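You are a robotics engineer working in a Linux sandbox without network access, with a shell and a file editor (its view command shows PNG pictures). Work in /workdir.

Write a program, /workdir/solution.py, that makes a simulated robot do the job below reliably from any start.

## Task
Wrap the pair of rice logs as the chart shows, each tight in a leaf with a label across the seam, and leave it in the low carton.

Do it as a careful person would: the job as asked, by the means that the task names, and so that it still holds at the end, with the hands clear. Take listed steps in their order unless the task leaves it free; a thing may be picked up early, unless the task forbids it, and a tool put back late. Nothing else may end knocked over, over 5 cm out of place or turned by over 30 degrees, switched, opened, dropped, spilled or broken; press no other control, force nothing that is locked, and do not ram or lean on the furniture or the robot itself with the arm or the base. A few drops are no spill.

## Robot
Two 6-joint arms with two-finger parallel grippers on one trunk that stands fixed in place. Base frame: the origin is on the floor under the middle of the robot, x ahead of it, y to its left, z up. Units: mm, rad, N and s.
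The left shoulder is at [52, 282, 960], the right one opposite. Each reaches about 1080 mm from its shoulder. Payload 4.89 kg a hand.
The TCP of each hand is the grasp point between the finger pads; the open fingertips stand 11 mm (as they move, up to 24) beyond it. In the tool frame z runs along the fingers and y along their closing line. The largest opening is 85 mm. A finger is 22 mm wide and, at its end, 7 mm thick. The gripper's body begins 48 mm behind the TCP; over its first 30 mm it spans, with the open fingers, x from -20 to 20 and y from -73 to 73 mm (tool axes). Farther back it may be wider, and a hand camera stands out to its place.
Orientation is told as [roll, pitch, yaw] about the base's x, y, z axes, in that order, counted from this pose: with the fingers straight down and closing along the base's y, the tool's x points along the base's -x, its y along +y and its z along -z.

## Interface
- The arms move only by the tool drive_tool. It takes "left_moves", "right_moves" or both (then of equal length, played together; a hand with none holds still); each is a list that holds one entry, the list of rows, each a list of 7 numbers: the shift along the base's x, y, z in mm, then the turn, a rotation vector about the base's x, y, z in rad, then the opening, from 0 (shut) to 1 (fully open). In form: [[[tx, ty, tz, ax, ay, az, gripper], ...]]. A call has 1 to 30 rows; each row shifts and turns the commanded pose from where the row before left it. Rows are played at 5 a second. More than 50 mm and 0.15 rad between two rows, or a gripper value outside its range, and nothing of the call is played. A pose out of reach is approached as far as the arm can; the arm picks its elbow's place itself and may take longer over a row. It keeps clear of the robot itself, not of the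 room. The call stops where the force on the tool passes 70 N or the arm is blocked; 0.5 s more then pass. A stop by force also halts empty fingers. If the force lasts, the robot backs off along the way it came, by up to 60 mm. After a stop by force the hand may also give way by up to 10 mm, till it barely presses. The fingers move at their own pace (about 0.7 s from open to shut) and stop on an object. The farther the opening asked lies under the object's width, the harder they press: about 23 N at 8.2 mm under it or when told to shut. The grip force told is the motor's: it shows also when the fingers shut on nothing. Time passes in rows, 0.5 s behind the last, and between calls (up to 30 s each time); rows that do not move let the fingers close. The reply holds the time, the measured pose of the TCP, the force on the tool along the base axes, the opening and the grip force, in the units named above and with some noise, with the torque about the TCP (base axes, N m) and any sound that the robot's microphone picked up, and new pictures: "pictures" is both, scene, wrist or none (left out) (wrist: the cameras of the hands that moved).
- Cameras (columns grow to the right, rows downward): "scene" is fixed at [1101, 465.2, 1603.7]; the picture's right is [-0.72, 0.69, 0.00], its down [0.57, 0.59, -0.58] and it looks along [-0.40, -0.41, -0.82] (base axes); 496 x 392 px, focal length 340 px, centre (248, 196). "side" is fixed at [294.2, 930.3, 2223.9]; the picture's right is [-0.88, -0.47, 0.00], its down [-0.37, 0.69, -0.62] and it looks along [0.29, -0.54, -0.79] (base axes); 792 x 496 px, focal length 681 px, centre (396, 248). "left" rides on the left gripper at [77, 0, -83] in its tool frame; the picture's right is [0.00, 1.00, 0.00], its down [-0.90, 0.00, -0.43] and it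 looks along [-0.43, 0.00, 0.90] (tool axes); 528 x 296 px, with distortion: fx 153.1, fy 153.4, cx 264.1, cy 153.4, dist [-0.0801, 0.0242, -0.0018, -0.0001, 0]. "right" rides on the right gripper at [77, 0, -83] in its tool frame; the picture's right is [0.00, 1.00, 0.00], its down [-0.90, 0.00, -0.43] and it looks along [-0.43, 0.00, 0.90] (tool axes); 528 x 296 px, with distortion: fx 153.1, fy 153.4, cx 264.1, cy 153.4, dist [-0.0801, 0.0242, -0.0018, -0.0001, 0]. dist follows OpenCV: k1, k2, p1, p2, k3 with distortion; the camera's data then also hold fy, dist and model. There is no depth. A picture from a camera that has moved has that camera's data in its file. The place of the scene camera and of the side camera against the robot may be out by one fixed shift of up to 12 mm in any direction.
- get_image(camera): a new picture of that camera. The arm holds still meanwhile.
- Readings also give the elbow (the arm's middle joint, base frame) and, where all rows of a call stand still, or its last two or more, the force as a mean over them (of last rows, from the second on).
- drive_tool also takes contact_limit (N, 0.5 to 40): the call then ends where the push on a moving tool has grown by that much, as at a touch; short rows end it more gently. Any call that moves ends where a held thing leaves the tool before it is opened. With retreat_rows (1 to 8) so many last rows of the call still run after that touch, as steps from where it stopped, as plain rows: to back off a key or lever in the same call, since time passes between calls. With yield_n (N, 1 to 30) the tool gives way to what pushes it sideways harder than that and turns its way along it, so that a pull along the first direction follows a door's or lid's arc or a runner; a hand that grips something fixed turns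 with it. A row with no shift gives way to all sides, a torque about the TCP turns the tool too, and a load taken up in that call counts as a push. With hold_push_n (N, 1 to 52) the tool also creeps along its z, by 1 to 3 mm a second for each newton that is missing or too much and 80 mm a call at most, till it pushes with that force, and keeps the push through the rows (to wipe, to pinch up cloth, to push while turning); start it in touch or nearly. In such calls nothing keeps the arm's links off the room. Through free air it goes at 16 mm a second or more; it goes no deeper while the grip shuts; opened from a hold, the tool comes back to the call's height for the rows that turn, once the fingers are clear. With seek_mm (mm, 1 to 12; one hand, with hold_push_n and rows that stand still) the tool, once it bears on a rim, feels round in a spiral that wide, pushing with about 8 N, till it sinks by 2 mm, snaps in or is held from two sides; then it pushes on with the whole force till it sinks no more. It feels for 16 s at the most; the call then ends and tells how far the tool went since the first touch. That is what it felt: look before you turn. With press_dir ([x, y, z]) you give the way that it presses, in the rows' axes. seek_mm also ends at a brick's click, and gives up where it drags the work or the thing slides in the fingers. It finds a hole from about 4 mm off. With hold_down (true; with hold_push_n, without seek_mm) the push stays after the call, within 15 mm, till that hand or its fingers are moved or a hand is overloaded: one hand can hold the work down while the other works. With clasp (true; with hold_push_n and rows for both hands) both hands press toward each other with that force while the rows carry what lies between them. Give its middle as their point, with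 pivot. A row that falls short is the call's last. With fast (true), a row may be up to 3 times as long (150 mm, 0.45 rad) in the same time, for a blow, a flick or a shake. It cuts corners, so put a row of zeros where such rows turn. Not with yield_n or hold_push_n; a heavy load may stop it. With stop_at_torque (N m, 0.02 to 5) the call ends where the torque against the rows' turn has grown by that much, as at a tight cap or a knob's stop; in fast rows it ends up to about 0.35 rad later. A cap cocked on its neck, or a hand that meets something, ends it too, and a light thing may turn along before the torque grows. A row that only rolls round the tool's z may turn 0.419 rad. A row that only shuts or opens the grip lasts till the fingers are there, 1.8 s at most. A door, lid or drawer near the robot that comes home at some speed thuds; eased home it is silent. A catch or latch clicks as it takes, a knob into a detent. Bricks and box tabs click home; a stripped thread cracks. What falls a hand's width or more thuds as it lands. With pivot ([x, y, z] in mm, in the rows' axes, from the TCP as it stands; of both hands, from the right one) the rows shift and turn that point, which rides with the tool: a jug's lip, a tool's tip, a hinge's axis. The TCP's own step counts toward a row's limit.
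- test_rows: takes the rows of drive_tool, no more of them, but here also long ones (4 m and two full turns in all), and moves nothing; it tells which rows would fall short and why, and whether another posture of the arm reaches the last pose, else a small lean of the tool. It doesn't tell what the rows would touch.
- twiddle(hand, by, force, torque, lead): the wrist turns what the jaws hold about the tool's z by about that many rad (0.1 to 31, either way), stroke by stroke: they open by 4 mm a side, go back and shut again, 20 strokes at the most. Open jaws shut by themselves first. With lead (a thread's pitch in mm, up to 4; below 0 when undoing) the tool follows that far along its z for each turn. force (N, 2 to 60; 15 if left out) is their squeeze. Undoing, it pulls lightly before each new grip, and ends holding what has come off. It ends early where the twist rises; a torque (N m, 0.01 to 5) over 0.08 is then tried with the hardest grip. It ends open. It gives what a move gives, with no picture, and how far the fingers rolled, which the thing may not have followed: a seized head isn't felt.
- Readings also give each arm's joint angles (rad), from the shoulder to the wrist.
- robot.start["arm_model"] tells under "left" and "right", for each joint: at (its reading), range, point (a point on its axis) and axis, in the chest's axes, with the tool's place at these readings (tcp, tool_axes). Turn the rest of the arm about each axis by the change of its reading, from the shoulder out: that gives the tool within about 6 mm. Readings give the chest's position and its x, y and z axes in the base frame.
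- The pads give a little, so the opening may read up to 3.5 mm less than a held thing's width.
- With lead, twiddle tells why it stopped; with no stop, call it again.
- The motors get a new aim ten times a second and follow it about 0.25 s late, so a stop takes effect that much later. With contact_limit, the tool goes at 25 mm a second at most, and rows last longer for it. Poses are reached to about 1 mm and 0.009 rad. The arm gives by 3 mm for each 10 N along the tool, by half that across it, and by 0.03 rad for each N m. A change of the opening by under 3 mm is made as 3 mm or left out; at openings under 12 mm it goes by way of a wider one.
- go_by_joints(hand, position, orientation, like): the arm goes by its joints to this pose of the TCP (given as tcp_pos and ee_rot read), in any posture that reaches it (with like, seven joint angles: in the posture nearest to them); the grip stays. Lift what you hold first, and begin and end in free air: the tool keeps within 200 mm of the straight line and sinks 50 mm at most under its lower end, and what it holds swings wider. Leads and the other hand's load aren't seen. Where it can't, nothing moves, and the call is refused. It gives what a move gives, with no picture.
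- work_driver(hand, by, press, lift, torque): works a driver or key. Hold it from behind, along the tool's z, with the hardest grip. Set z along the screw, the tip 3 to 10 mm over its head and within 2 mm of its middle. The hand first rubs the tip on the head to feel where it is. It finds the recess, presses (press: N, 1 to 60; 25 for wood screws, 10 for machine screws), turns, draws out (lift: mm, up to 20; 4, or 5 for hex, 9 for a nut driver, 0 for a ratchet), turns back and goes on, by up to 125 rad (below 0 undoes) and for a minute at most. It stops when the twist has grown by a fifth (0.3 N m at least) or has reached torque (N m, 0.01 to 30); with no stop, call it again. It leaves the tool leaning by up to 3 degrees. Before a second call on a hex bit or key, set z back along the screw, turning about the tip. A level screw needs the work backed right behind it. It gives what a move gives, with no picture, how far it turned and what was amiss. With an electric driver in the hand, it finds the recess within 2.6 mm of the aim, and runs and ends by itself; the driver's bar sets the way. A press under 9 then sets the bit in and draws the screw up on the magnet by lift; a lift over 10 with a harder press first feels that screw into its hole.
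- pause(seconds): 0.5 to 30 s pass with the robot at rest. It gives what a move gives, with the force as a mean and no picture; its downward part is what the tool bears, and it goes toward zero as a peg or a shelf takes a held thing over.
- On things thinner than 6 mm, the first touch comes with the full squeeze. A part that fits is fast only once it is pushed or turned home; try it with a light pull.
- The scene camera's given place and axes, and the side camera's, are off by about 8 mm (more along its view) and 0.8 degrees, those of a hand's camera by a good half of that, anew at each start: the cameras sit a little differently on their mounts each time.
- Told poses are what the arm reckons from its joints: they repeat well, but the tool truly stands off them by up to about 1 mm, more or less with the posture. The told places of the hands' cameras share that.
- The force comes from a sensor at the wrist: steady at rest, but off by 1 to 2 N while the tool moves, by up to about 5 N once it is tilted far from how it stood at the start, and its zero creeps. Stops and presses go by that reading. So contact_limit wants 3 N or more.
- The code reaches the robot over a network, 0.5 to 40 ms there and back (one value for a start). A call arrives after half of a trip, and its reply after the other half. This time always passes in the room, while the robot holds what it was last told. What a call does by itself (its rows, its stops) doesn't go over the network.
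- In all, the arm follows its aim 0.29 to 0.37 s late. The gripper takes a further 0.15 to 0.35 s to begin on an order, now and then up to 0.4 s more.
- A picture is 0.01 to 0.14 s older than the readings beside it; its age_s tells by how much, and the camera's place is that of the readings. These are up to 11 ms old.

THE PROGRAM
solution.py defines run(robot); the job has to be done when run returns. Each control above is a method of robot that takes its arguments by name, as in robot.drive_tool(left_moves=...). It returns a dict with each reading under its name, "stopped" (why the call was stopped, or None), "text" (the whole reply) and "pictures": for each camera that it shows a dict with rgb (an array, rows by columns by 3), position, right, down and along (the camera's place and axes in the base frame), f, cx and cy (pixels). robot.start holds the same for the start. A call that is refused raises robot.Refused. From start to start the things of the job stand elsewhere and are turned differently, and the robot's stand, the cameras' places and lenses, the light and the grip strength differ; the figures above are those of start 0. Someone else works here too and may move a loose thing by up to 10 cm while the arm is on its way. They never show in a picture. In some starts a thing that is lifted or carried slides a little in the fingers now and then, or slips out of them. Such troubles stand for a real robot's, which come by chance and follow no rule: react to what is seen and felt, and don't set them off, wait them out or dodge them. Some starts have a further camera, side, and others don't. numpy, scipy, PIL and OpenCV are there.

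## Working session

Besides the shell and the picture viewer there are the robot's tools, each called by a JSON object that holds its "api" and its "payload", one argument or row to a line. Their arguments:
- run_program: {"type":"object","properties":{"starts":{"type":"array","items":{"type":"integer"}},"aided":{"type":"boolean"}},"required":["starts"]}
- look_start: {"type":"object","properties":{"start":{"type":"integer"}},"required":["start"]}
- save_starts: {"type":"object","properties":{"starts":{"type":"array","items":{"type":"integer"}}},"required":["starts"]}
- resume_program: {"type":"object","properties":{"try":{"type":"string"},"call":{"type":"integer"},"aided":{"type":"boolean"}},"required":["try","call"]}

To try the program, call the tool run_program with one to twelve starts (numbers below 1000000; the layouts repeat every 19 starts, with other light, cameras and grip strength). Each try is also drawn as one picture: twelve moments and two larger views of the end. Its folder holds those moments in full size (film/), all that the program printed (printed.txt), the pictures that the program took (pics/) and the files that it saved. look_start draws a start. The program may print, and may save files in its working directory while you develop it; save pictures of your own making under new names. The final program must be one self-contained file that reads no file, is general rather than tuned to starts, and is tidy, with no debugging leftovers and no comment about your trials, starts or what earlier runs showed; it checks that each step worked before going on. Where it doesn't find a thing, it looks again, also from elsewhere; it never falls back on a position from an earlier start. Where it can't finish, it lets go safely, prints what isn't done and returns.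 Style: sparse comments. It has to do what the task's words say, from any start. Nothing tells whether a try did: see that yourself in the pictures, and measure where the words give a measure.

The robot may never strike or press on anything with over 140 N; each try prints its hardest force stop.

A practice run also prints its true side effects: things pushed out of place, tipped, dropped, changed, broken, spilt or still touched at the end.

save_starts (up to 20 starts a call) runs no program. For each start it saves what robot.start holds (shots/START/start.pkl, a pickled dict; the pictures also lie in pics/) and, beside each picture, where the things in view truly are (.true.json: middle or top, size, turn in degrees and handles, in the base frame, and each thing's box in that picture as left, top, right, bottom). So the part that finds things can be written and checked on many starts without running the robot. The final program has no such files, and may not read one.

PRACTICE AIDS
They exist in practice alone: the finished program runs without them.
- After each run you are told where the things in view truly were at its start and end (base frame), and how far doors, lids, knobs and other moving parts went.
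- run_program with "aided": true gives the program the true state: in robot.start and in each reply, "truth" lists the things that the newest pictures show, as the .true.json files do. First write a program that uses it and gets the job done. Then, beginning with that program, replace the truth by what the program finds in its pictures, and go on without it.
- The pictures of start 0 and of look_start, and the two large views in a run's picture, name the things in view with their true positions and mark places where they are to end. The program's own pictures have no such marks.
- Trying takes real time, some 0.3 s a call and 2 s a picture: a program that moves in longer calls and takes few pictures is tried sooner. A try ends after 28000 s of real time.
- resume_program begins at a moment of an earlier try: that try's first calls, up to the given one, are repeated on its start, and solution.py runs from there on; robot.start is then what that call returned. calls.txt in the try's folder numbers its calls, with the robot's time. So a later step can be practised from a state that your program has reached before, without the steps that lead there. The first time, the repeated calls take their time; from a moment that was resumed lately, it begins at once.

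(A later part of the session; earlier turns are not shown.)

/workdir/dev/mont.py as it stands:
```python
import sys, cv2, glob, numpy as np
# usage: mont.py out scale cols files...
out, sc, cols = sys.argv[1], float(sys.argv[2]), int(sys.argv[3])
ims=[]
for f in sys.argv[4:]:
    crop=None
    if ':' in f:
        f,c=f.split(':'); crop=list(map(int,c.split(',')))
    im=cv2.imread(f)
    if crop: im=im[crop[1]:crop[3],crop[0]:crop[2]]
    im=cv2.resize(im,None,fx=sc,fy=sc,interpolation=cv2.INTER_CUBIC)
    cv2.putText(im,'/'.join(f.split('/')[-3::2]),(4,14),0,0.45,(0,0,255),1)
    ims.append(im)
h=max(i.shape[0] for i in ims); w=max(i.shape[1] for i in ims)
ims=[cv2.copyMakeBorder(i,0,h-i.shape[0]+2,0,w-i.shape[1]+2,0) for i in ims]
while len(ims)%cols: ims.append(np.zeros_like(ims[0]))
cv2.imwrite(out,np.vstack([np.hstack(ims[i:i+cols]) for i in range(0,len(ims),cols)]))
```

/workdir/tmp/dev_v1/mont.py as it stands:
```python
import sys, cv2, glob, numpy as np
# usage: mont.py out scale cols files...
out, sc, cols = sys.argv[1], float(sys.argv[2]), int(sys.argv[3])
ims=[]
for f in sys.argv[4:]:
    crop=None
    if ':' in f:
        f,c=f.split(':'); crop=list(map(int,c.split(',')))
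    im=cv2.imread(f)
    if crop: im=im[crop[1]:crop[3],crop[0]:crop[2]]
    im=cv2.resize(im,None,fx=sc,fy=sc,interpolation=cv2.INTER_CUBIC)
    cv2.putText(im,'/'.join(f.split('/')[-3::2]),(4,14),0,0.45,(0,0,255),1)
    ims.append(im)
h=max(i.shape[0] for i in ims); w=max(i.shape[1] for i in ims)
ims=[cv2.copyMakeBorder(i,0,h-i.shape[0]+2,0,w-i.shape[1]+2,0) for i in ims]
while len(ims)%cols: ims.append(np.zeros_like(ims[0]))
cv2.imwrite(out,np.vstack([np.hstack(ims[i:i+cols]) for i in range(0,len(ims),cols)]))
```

```bash
cd /workdir && cmp solution.py tmp/final_h.py && echo same && ls runs | tail -15 && ls runs/101_start456 && head -c 6000 runs/101_start456/printed.txt && wc solution.py
```

```text
same
098_start448
099_start448
100_start425
101_start455
101_start456
101_start457
101_start458
101_start459
101_start460
101_start461
101_start462
101_start463
101_start464
101_start465
101_start467
calls.txt
film
film.png
pics
printed.txt
solution.py
A stroke failed: stopped in row 8 (left hand): the force on the tool changed by as much as was asked; the commanded pose now lies on the row's line, as far along as the tool got
A stroke failed: a finger stands on the roll
Trying again: the leaf has come open
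Trying again: the fold is slack, or the log has turned in it
A stroke failed: the left hand missed its grip
A stroke failed: the left hand missed its grip
A stroke failed: the left hand missed its grip
A stroke failed: the left hand missed its grip
A stroke failed: the left hand missed its grip
A stroke failed: the left hand missed its grip
A stroke failed: the left hand missed its grip
A stroke failed: the left hand missed its grip
Trying again: the roll does not turn
A stroke failed: the left hand missed its grip
A stroke failed: the left hand missed its grip
A stroke failed: the left hand missed its grip
A stroke failed: the left hand missed its grip
A stroke failed: the left hand missed its grip
A stroke failed: the left hand missed its grip
A stroke failed: the left hand missed its grip
A stroke failed: the left hand missed its grip
Trying again: the roll does not turn
A stroke failed: the left hand missed its grip
A stroke failed: the left hand missed its grip
A stroke failed: the left hand missed its grip
A stroke failed: the left hand missed its grip
A stroke failed: the left hand missed its grip
A stroke failed: the left hand missed its grip
A stroke failed: the left hand missed its grip
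A stroke failed: the left hand missed its grip
Trying again: the roll does not turn
A stroke failed: the left hand missed its grip
A stroke failed: the left hand missed its grip
A stroke failed: the left hand missed its grip
A stroke failed: the left hand missed its grip
A stroke failed: the left hand missed its grip
A stroke failed: the left hand missed its grip
A stroke failed: the left hand missed its grip
A stroke failed: the left hand missed its grip
Trying again: the roll does not turn
A stroke failed: the left hand missed its grip
A stroke failed: the left hand missed its grip
A stroke failed: the left hand missed its grip
A stroke failed: the left hand missed its grip
A stroke failed: the left hand missed its grip
A stroke failed: the left hand missed its grip
A stroke failed: the left hand missed its grip
A stroke failed: the left hand missed its grip
Trying again: the roll does not turn
A stroke failed: the left hand missed its grip
A stroke failed: the left hand missed its grip
A stroke failed: the left hand missed its grip
A stroke failed: the left hand missed its grip
A stroke failed: the left hand missed its grip
A stroke failed: the left hand missed its grip
A stroke failed: the left hand missed its grip
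A stroke failed: the left hand missed its grip
Trying again: the roll does not turn
A stroke failed: the left hand missed its grip
A stroke failed: the left hand missed its grip
A stroke failed: the left hand missed its grip
A stroke failed: the left hand missed its grip
A stroke failed: the left hand missed its grip
A stroke failed: the left hand missed its grip
A stroke failed: the left hand missed its grip
A stroke failed: the left hand missed its grip
Not done: 1 of the two rolls not wrapped, labelled and packed, since the roll does not turn.
 1331  7535 60243 solution.py
```

View /workdir/runs/101_start456/film.png

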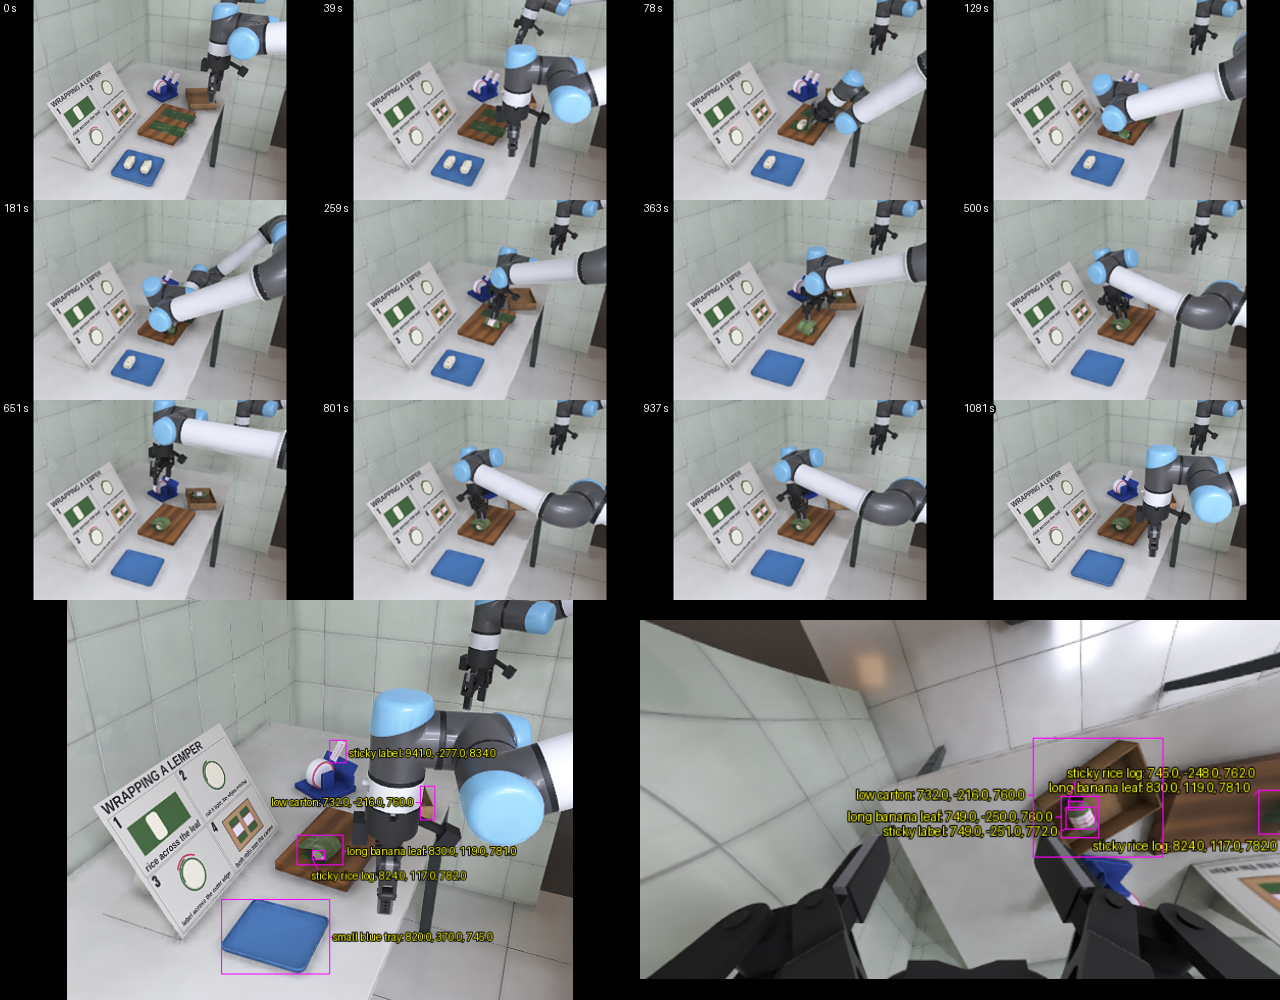

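```bash
cd /workdir && ls runs/101_start457/film && for s in 455 457 458 459 460 461 462 463 464 465 467; do echo "== $s"; cat runs/101_start$s/printed.txt; echo; done; python3 -c "
from PIL import Image
ss=[455,457,458,459,460,461,462,463,464,465,467]
W,H=1280,400
for k in range(3):
    part=ss[4*k:4*k+4]
    out=Image.new('RGB',(W,H*len(part)))
    for i,s in enumerate(part):
        im=Image.open(f'runs/101_start{s}/film.png').convert('RGB')
        out.paste(im.crop((0,im.size[1]-400,1280,im.size[1])),(0,H*i))
    out.save(f'tmp/end101_{k}.png')
"
```

```text
00_0s.png
01_26s.png
02_50s.png
03_85s.png
04_110s.png
05_141s.png
06_185s.png
07_230s.png
08_285s.png
09_378s.png
10_472s.png
11_580s.png
== 455
Trying again: the fold is slack, or the log has turned in it
Both rolls are wrapped, labelled and in the carton.

== 457
Trying again: the fold is slack, or the log has turned in it
Both rolls are wrapped, labelled and in the carton.

== 458
Trying again: stopped in row 7 (left hand): the force on the tool changed by as much as was asked; the commanded pose now lies on the row's line, as far along as the tool got
Trying again: the fold is slack, or the log has turned in it
Both rolls are wrapped, labelled and in the carton.

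== 459
Both rolls are wrapped, labelled and in the carton.

== 460
Trying again: the fold is slack, or the log has turned in it
Both rolls are wrapped, labelled and in the carton.

== 461
Both rolls are wrapped, labelled and in the carton.

== 462
Trying again: stopped in row 2 (left hand): the force on the tool changed by as much as was asked; the commanded pose now lies on the row's line, as far along as the tool got
Both rolls are wrapped, labelled and in the carton.

== 463
Both rolls are wrapped, labelled and in the carton.

== 464
Trying again: the fold is slack, or the log has turned in it
Both rolls are wrapped, labelled and in the carton.

== 465
Trying again: the fold is slack, or the log has turned in it
Both rolls are wrapped, labelled and in the carton.

== 467
Both rolls are wrapped, labelled and in the carton.
```

View /workdir/tmp/end101_0.png

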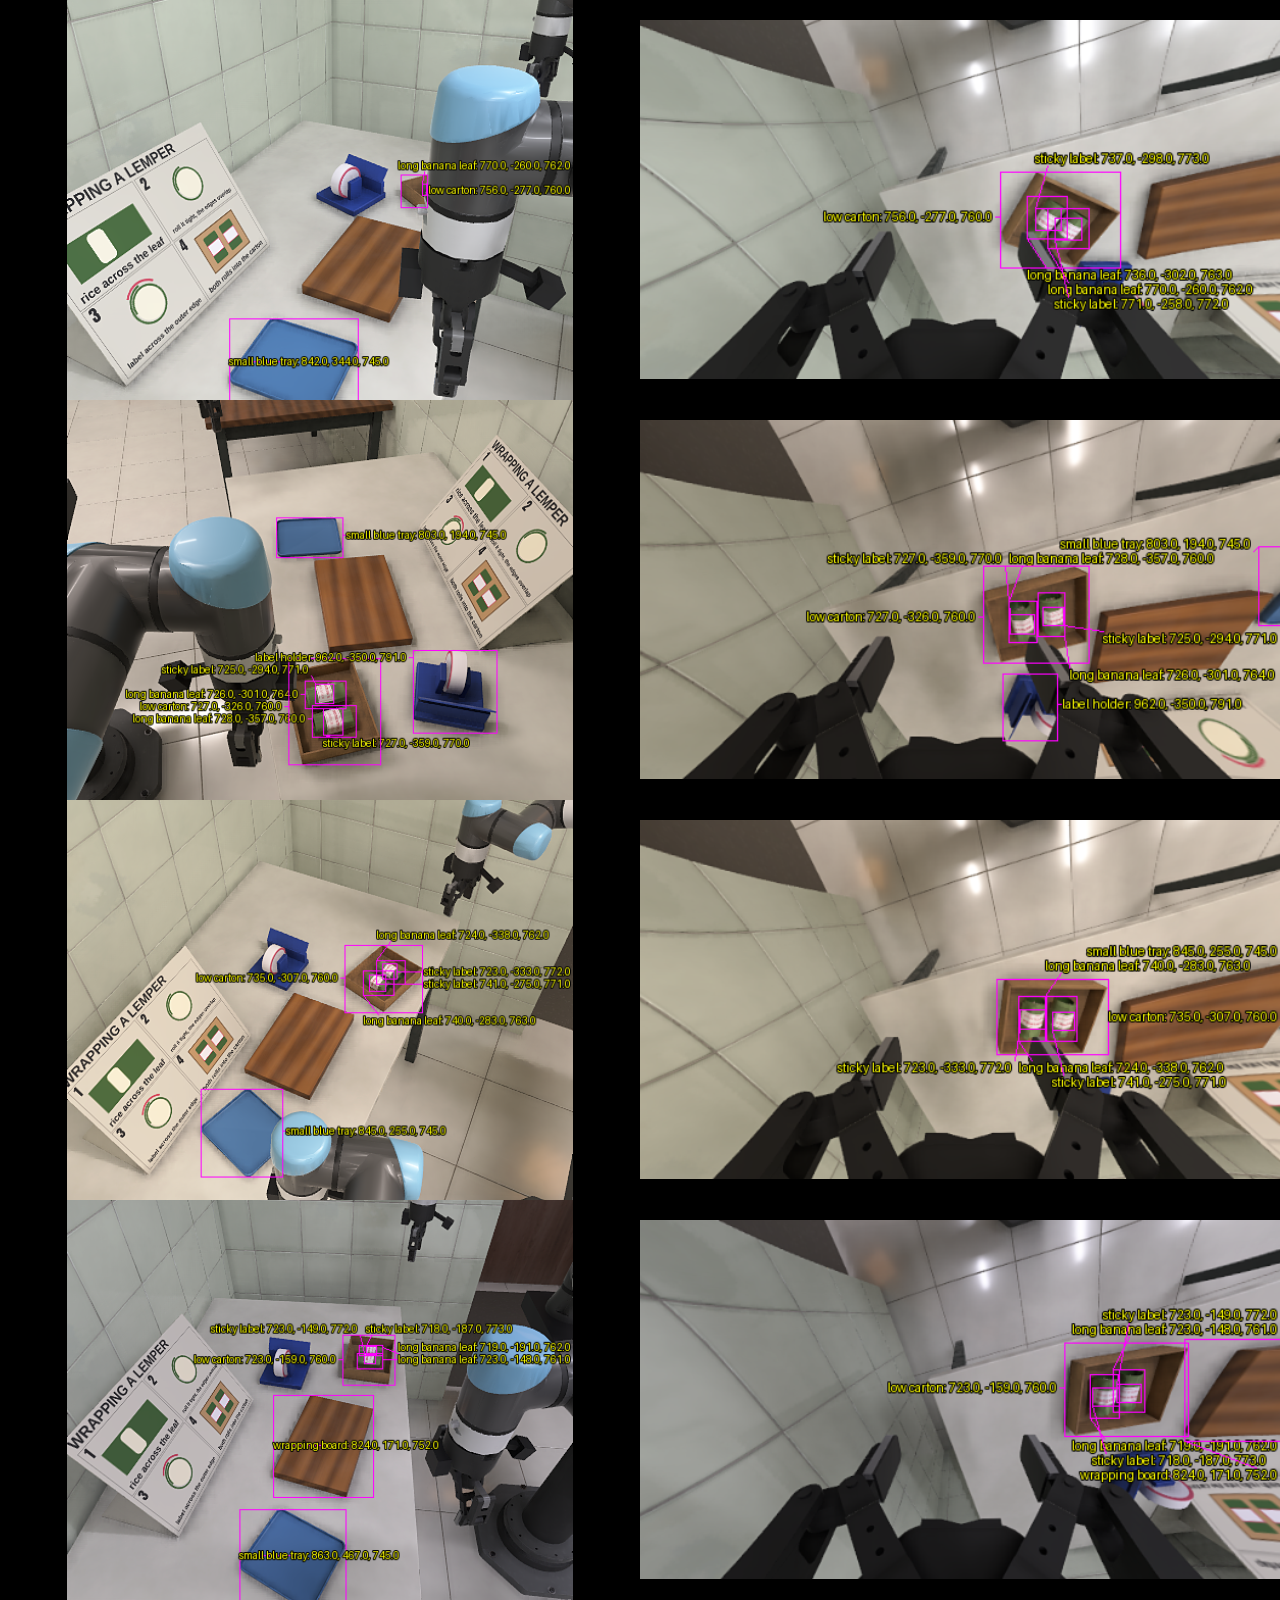

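View /workdir/tmp/end101_1.png

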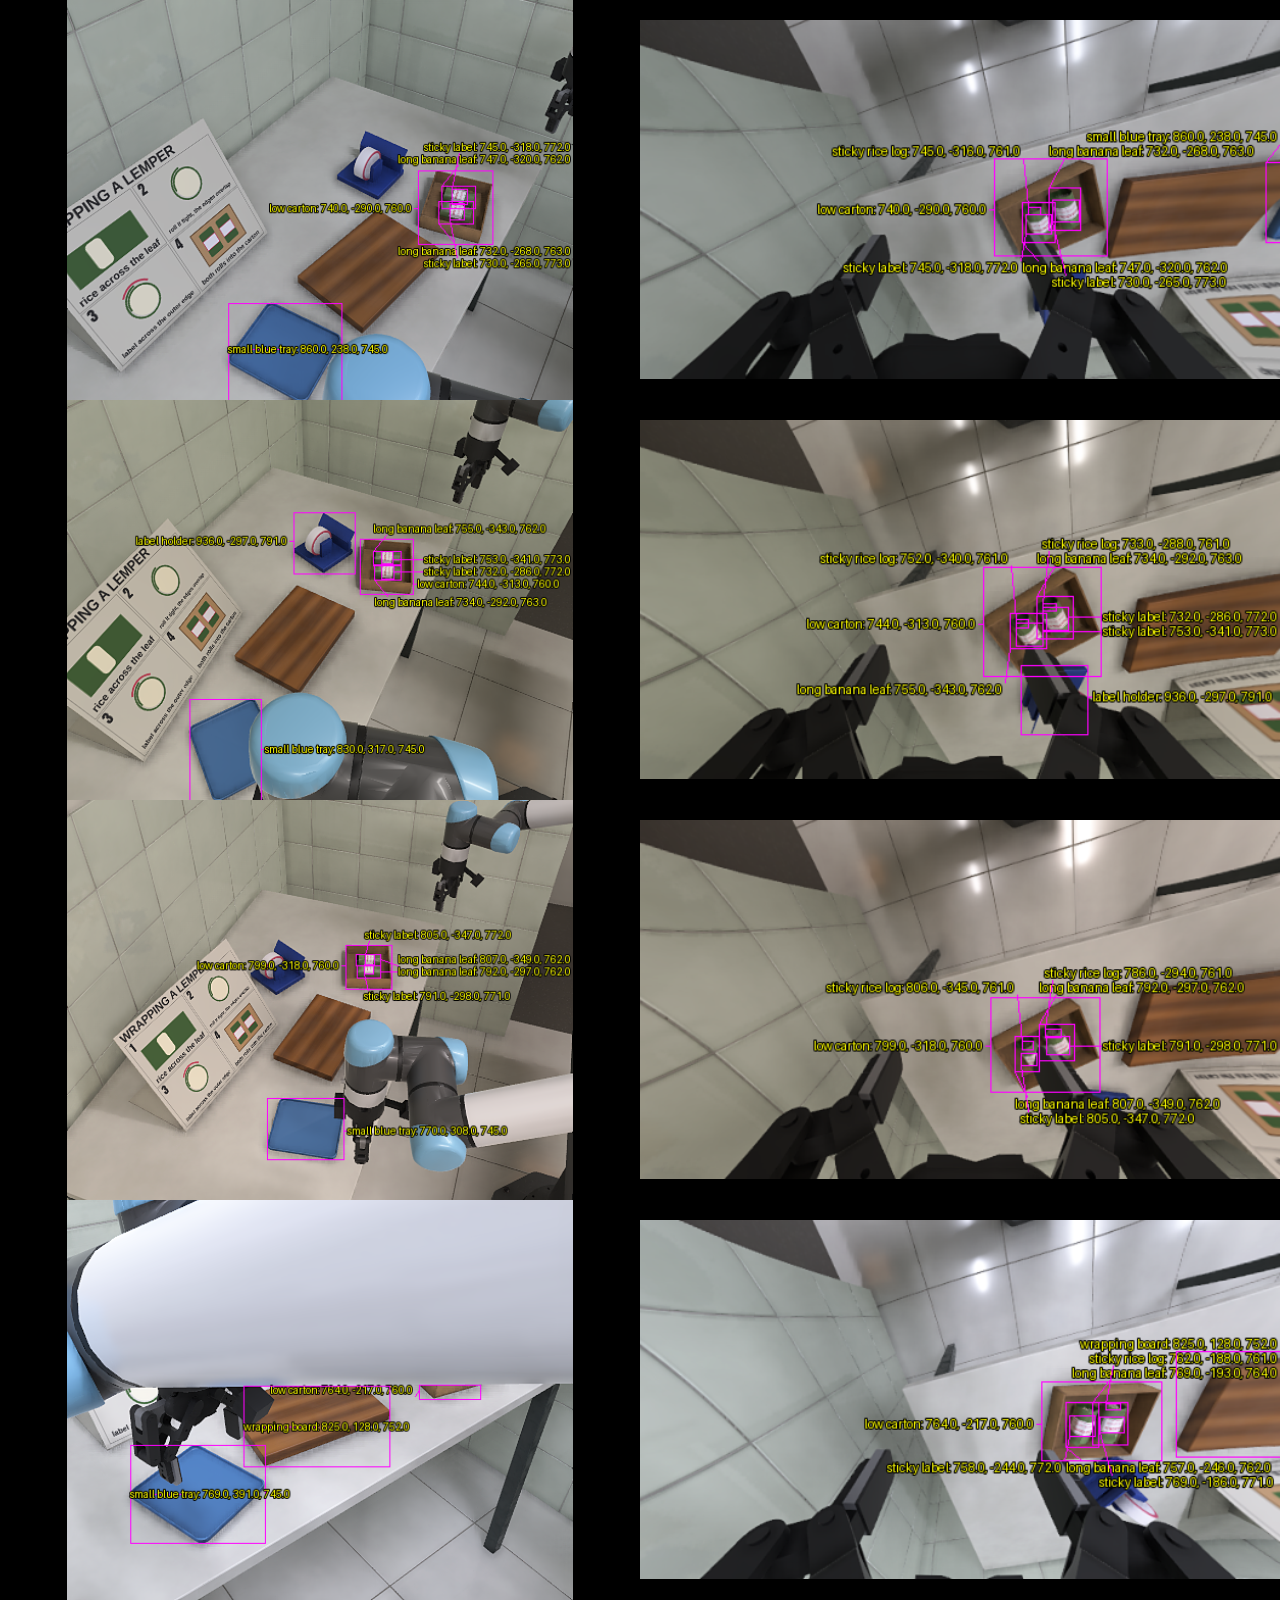

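View /workdir/tmp/end101_2.png

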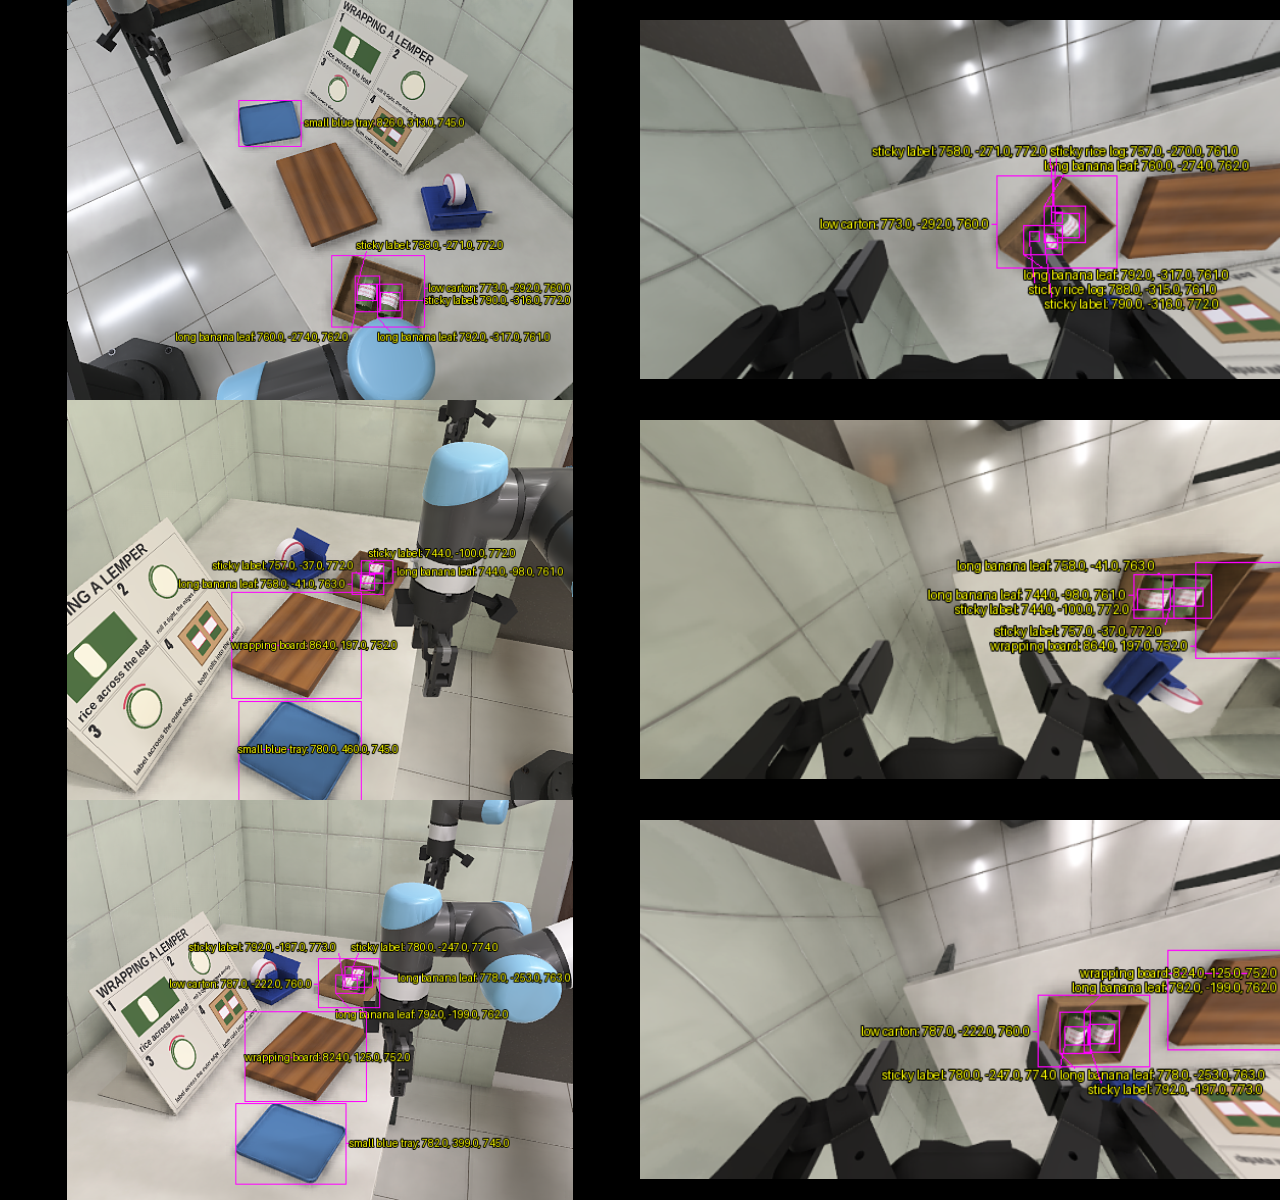

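```bash
cd /workdir && cat tmp/lst.py; python3 tmp/lst.py runs/101_start456 240 470 | head -80; grep -n "#" solution.py | head -80; grep -nE "open\(|pickle|truth|imwrite|\.save\(|json" solution.py
```

```text
exec(open('dev/state.py').read())
d=sys.argv[1]; t0,t1=float(sys.argv[2]),float(sys.argv[3])
arms,_=state(d,False)
for f,c,t in pics(d):
    if t0<t<t1:
        shot=load(f,arms['left' if 'left' in f else 'right']); p,R=tool_of(shot)
        print(f.split('/')[-1],c,t,p.round(0),'tilt %.0f'%np.degrees(np.arcsin(R[2,1])))
168_left.png 137 247.7 [757.  60. 845.] tilt 16
177_left.png 145 260.4 [757.  60. 845.] tilt 16
179_left.png 147 262.1 [754.  36. 832.] tilt 40
181_left.png 149 264.9 [764.  99. 843.] tilt -20
184_right.png 152 271.7 [762.  77. 848.] tilt 0
191_right.png 158 280.6 [ 743. -243.  834.] tilt -0
198_right.png 164 288.8 [ 740. -267.  851.] tilt -0
201_left.png 167 293.7 [ 804.  166. 1035.] tilt 0
203_left.png 169 297.6 [855. 373. 849.] tilt 0
215_left.png 180 315.2 [803.  -4. 864.] tilt -0
224_left.png 188 336.1 [811.  -4. 802.] tilt 0
235_left.png 197 363.1 [771. 111. 847.] tilt 0
244_left.png 206 376.4 [770. 110. 848.] tilt -0
251_left.png 212 385.2 [775. 132. 847.] tilt 0
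258_left.png 219 396.2 [775. 132. 849.] tilt 0
264_left.png 225 401.7 [ 804.  167. 1034.] tilt -0
273_left.png 233 420.0 [810. 122. 865.] tilt -0
281_left.png 240 430.6 [812. 121. 865.] tilt 0
283_left.png 242 434.1 [828. 117. 870.] tilt -0
295_left.png 253 450.6 [812. 121. 864.] tilt -0
18:# Arm geometry, mm.
22:# Heights and sizes of the things, mm, and angles, degrees.
31:# Where the hands first look, over the table's left and right halves.
202:            # A loss that the grip force does not bear out is no reason to stop.
265:# ---------------------------------------------------------------- seeing
269:# How far a hand camera may sit off its told place, mm and degrees.
272:# Linear mixes of red, green and blue that fall off at a thing's edge.
289:        # A clipped channel would tint what is white.
680:# ---------------------------------------------------------------- poses
688:# The front fingertip's way over the log: ahead of its axis, above the board, the hand's tilt, the opening.
692:# Places along the lane in which a roll is wound, mm.
753:# ---------------------------------------------------------------- the job
772:        self.setbacks = 0  # with the present roll since it was labelled
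773:        self.skew = None  # of the label in the right hand, if there is one
775:        self.squeeze = 33.3  # the opening asked for on a roll
777:    # Looking
863:    # The log on its leaf
895:            # Any nearer to the width, the jaws may jerk shut and dent the rice.
946:    # Rolling up
1034:        # The log lies where it was set down rather than in the middle of its still wide loop.
1049:        # Grippers differ in strength, and in a weak grip the roll does not turn along.
1103:    # The label
1182:    # The carton
1243:    # The whole
```

```bash
cd /workdir && P=runs/101_start456/pics; python3 dev/mont.py tmp/m456.png 1.0 3 $P/215_left.png $P/224_left.png $P/235_left.png $P/244_left.png $P/251_left.png $P/258_left.png $P/264_left.png $P/273_left.png $P/281_left.png $P/283_left.png $P/295_left.png && sed -n 165,245p runs/101_start456/calls.txt | cut -c1-200
```

```text
165 291.2 s drive_tool
166 293.7 s drive_tool
167 293.7 s get_image
168 297.6 s drive_tool
169 297.6 s get_image
170 299.2 s drive_tool
171 301.5 s drive_tool
172 303.0 s drive_tool
173 303.9 s drive_tool
174 306.8 s drive_tool
175 307.6 s drive_tool
176 308.8 s drive_tool
177 310.0 s drive_tool
178 311.3 s drive_tool
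179 315.2 s drive_tool
180 315.2 s get_image
181 321.5 s drive_tool
182 326.0 s drive_tool
183 327.3 s drive_tool
184 329.4 s drive_tool
185 331.5 s drive_tool
186 334.4 s drive_tool
187 336.1 s drive_tool
188 336.1 s get_image
189 338.1 s drive_tool
190 344.8 s drive_tool
191 350.9 s drive_tool
192 354.1 s drive_tool
193 356.1 s drive_tool
194 358.7 s drive_tool
195 361.2 s drive_tool
196 363.1 s drive_tool
197 363.1 s get_image
198 364.9 s drive_tool
199 367.2 s drive_tool
200 368.7 s drive_tool
201 371.0 s drive_tool
202 371.9 s drive_tool
203 373.6 s drive_tool
204 374.9 s drive_tool
205 376.4 s drive_tool
206 376.4 s get_image
207 378.2 s drive_tool
208 380.5 s drive_tool
209 382.1 s drive_tool
210 383.4 s drive_tool
211 385.1 s drive_tool
212 385.2 s get_image
213 387.0 s drive_tool
214 389.3 s drive_tool
215 391.0 s drive_tool
216 393.2 s drive_tool
217 394.5 s drive_tool
218 396.2 s drive_tool
219 396.2 s get_image
220 397.1 s drive_tool
221 398.1 s drive_tool
222 399.3 s drive_tool
223 400.4 s drive_tool
224 401.7 s drive_tool
225 401.7 s get_image
226 405.7 s drive_tool
227 406.8 s drive_tool
228 408.2 s drive_tool
229 414.9 s drive_tool
230 417.0 s drive_tool
231 418.3 s drive_tool
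232 420.0 s drive_tool
233 420.0 s get_image
234 421.7 s drive_tool
235 422.8 s drive_tool
236 424.2 s drive_tool
237 427.6 s drive_tool
238 428.8 s drive_tool
239 430.6 s drive_tool
240 430.6 s get_image
241 434.1 s drive_tool
242 434.1 s get_image
243 435.7 s drive_tool
244 438.0 s drive_tool
245 439.7 s drive_tool
```

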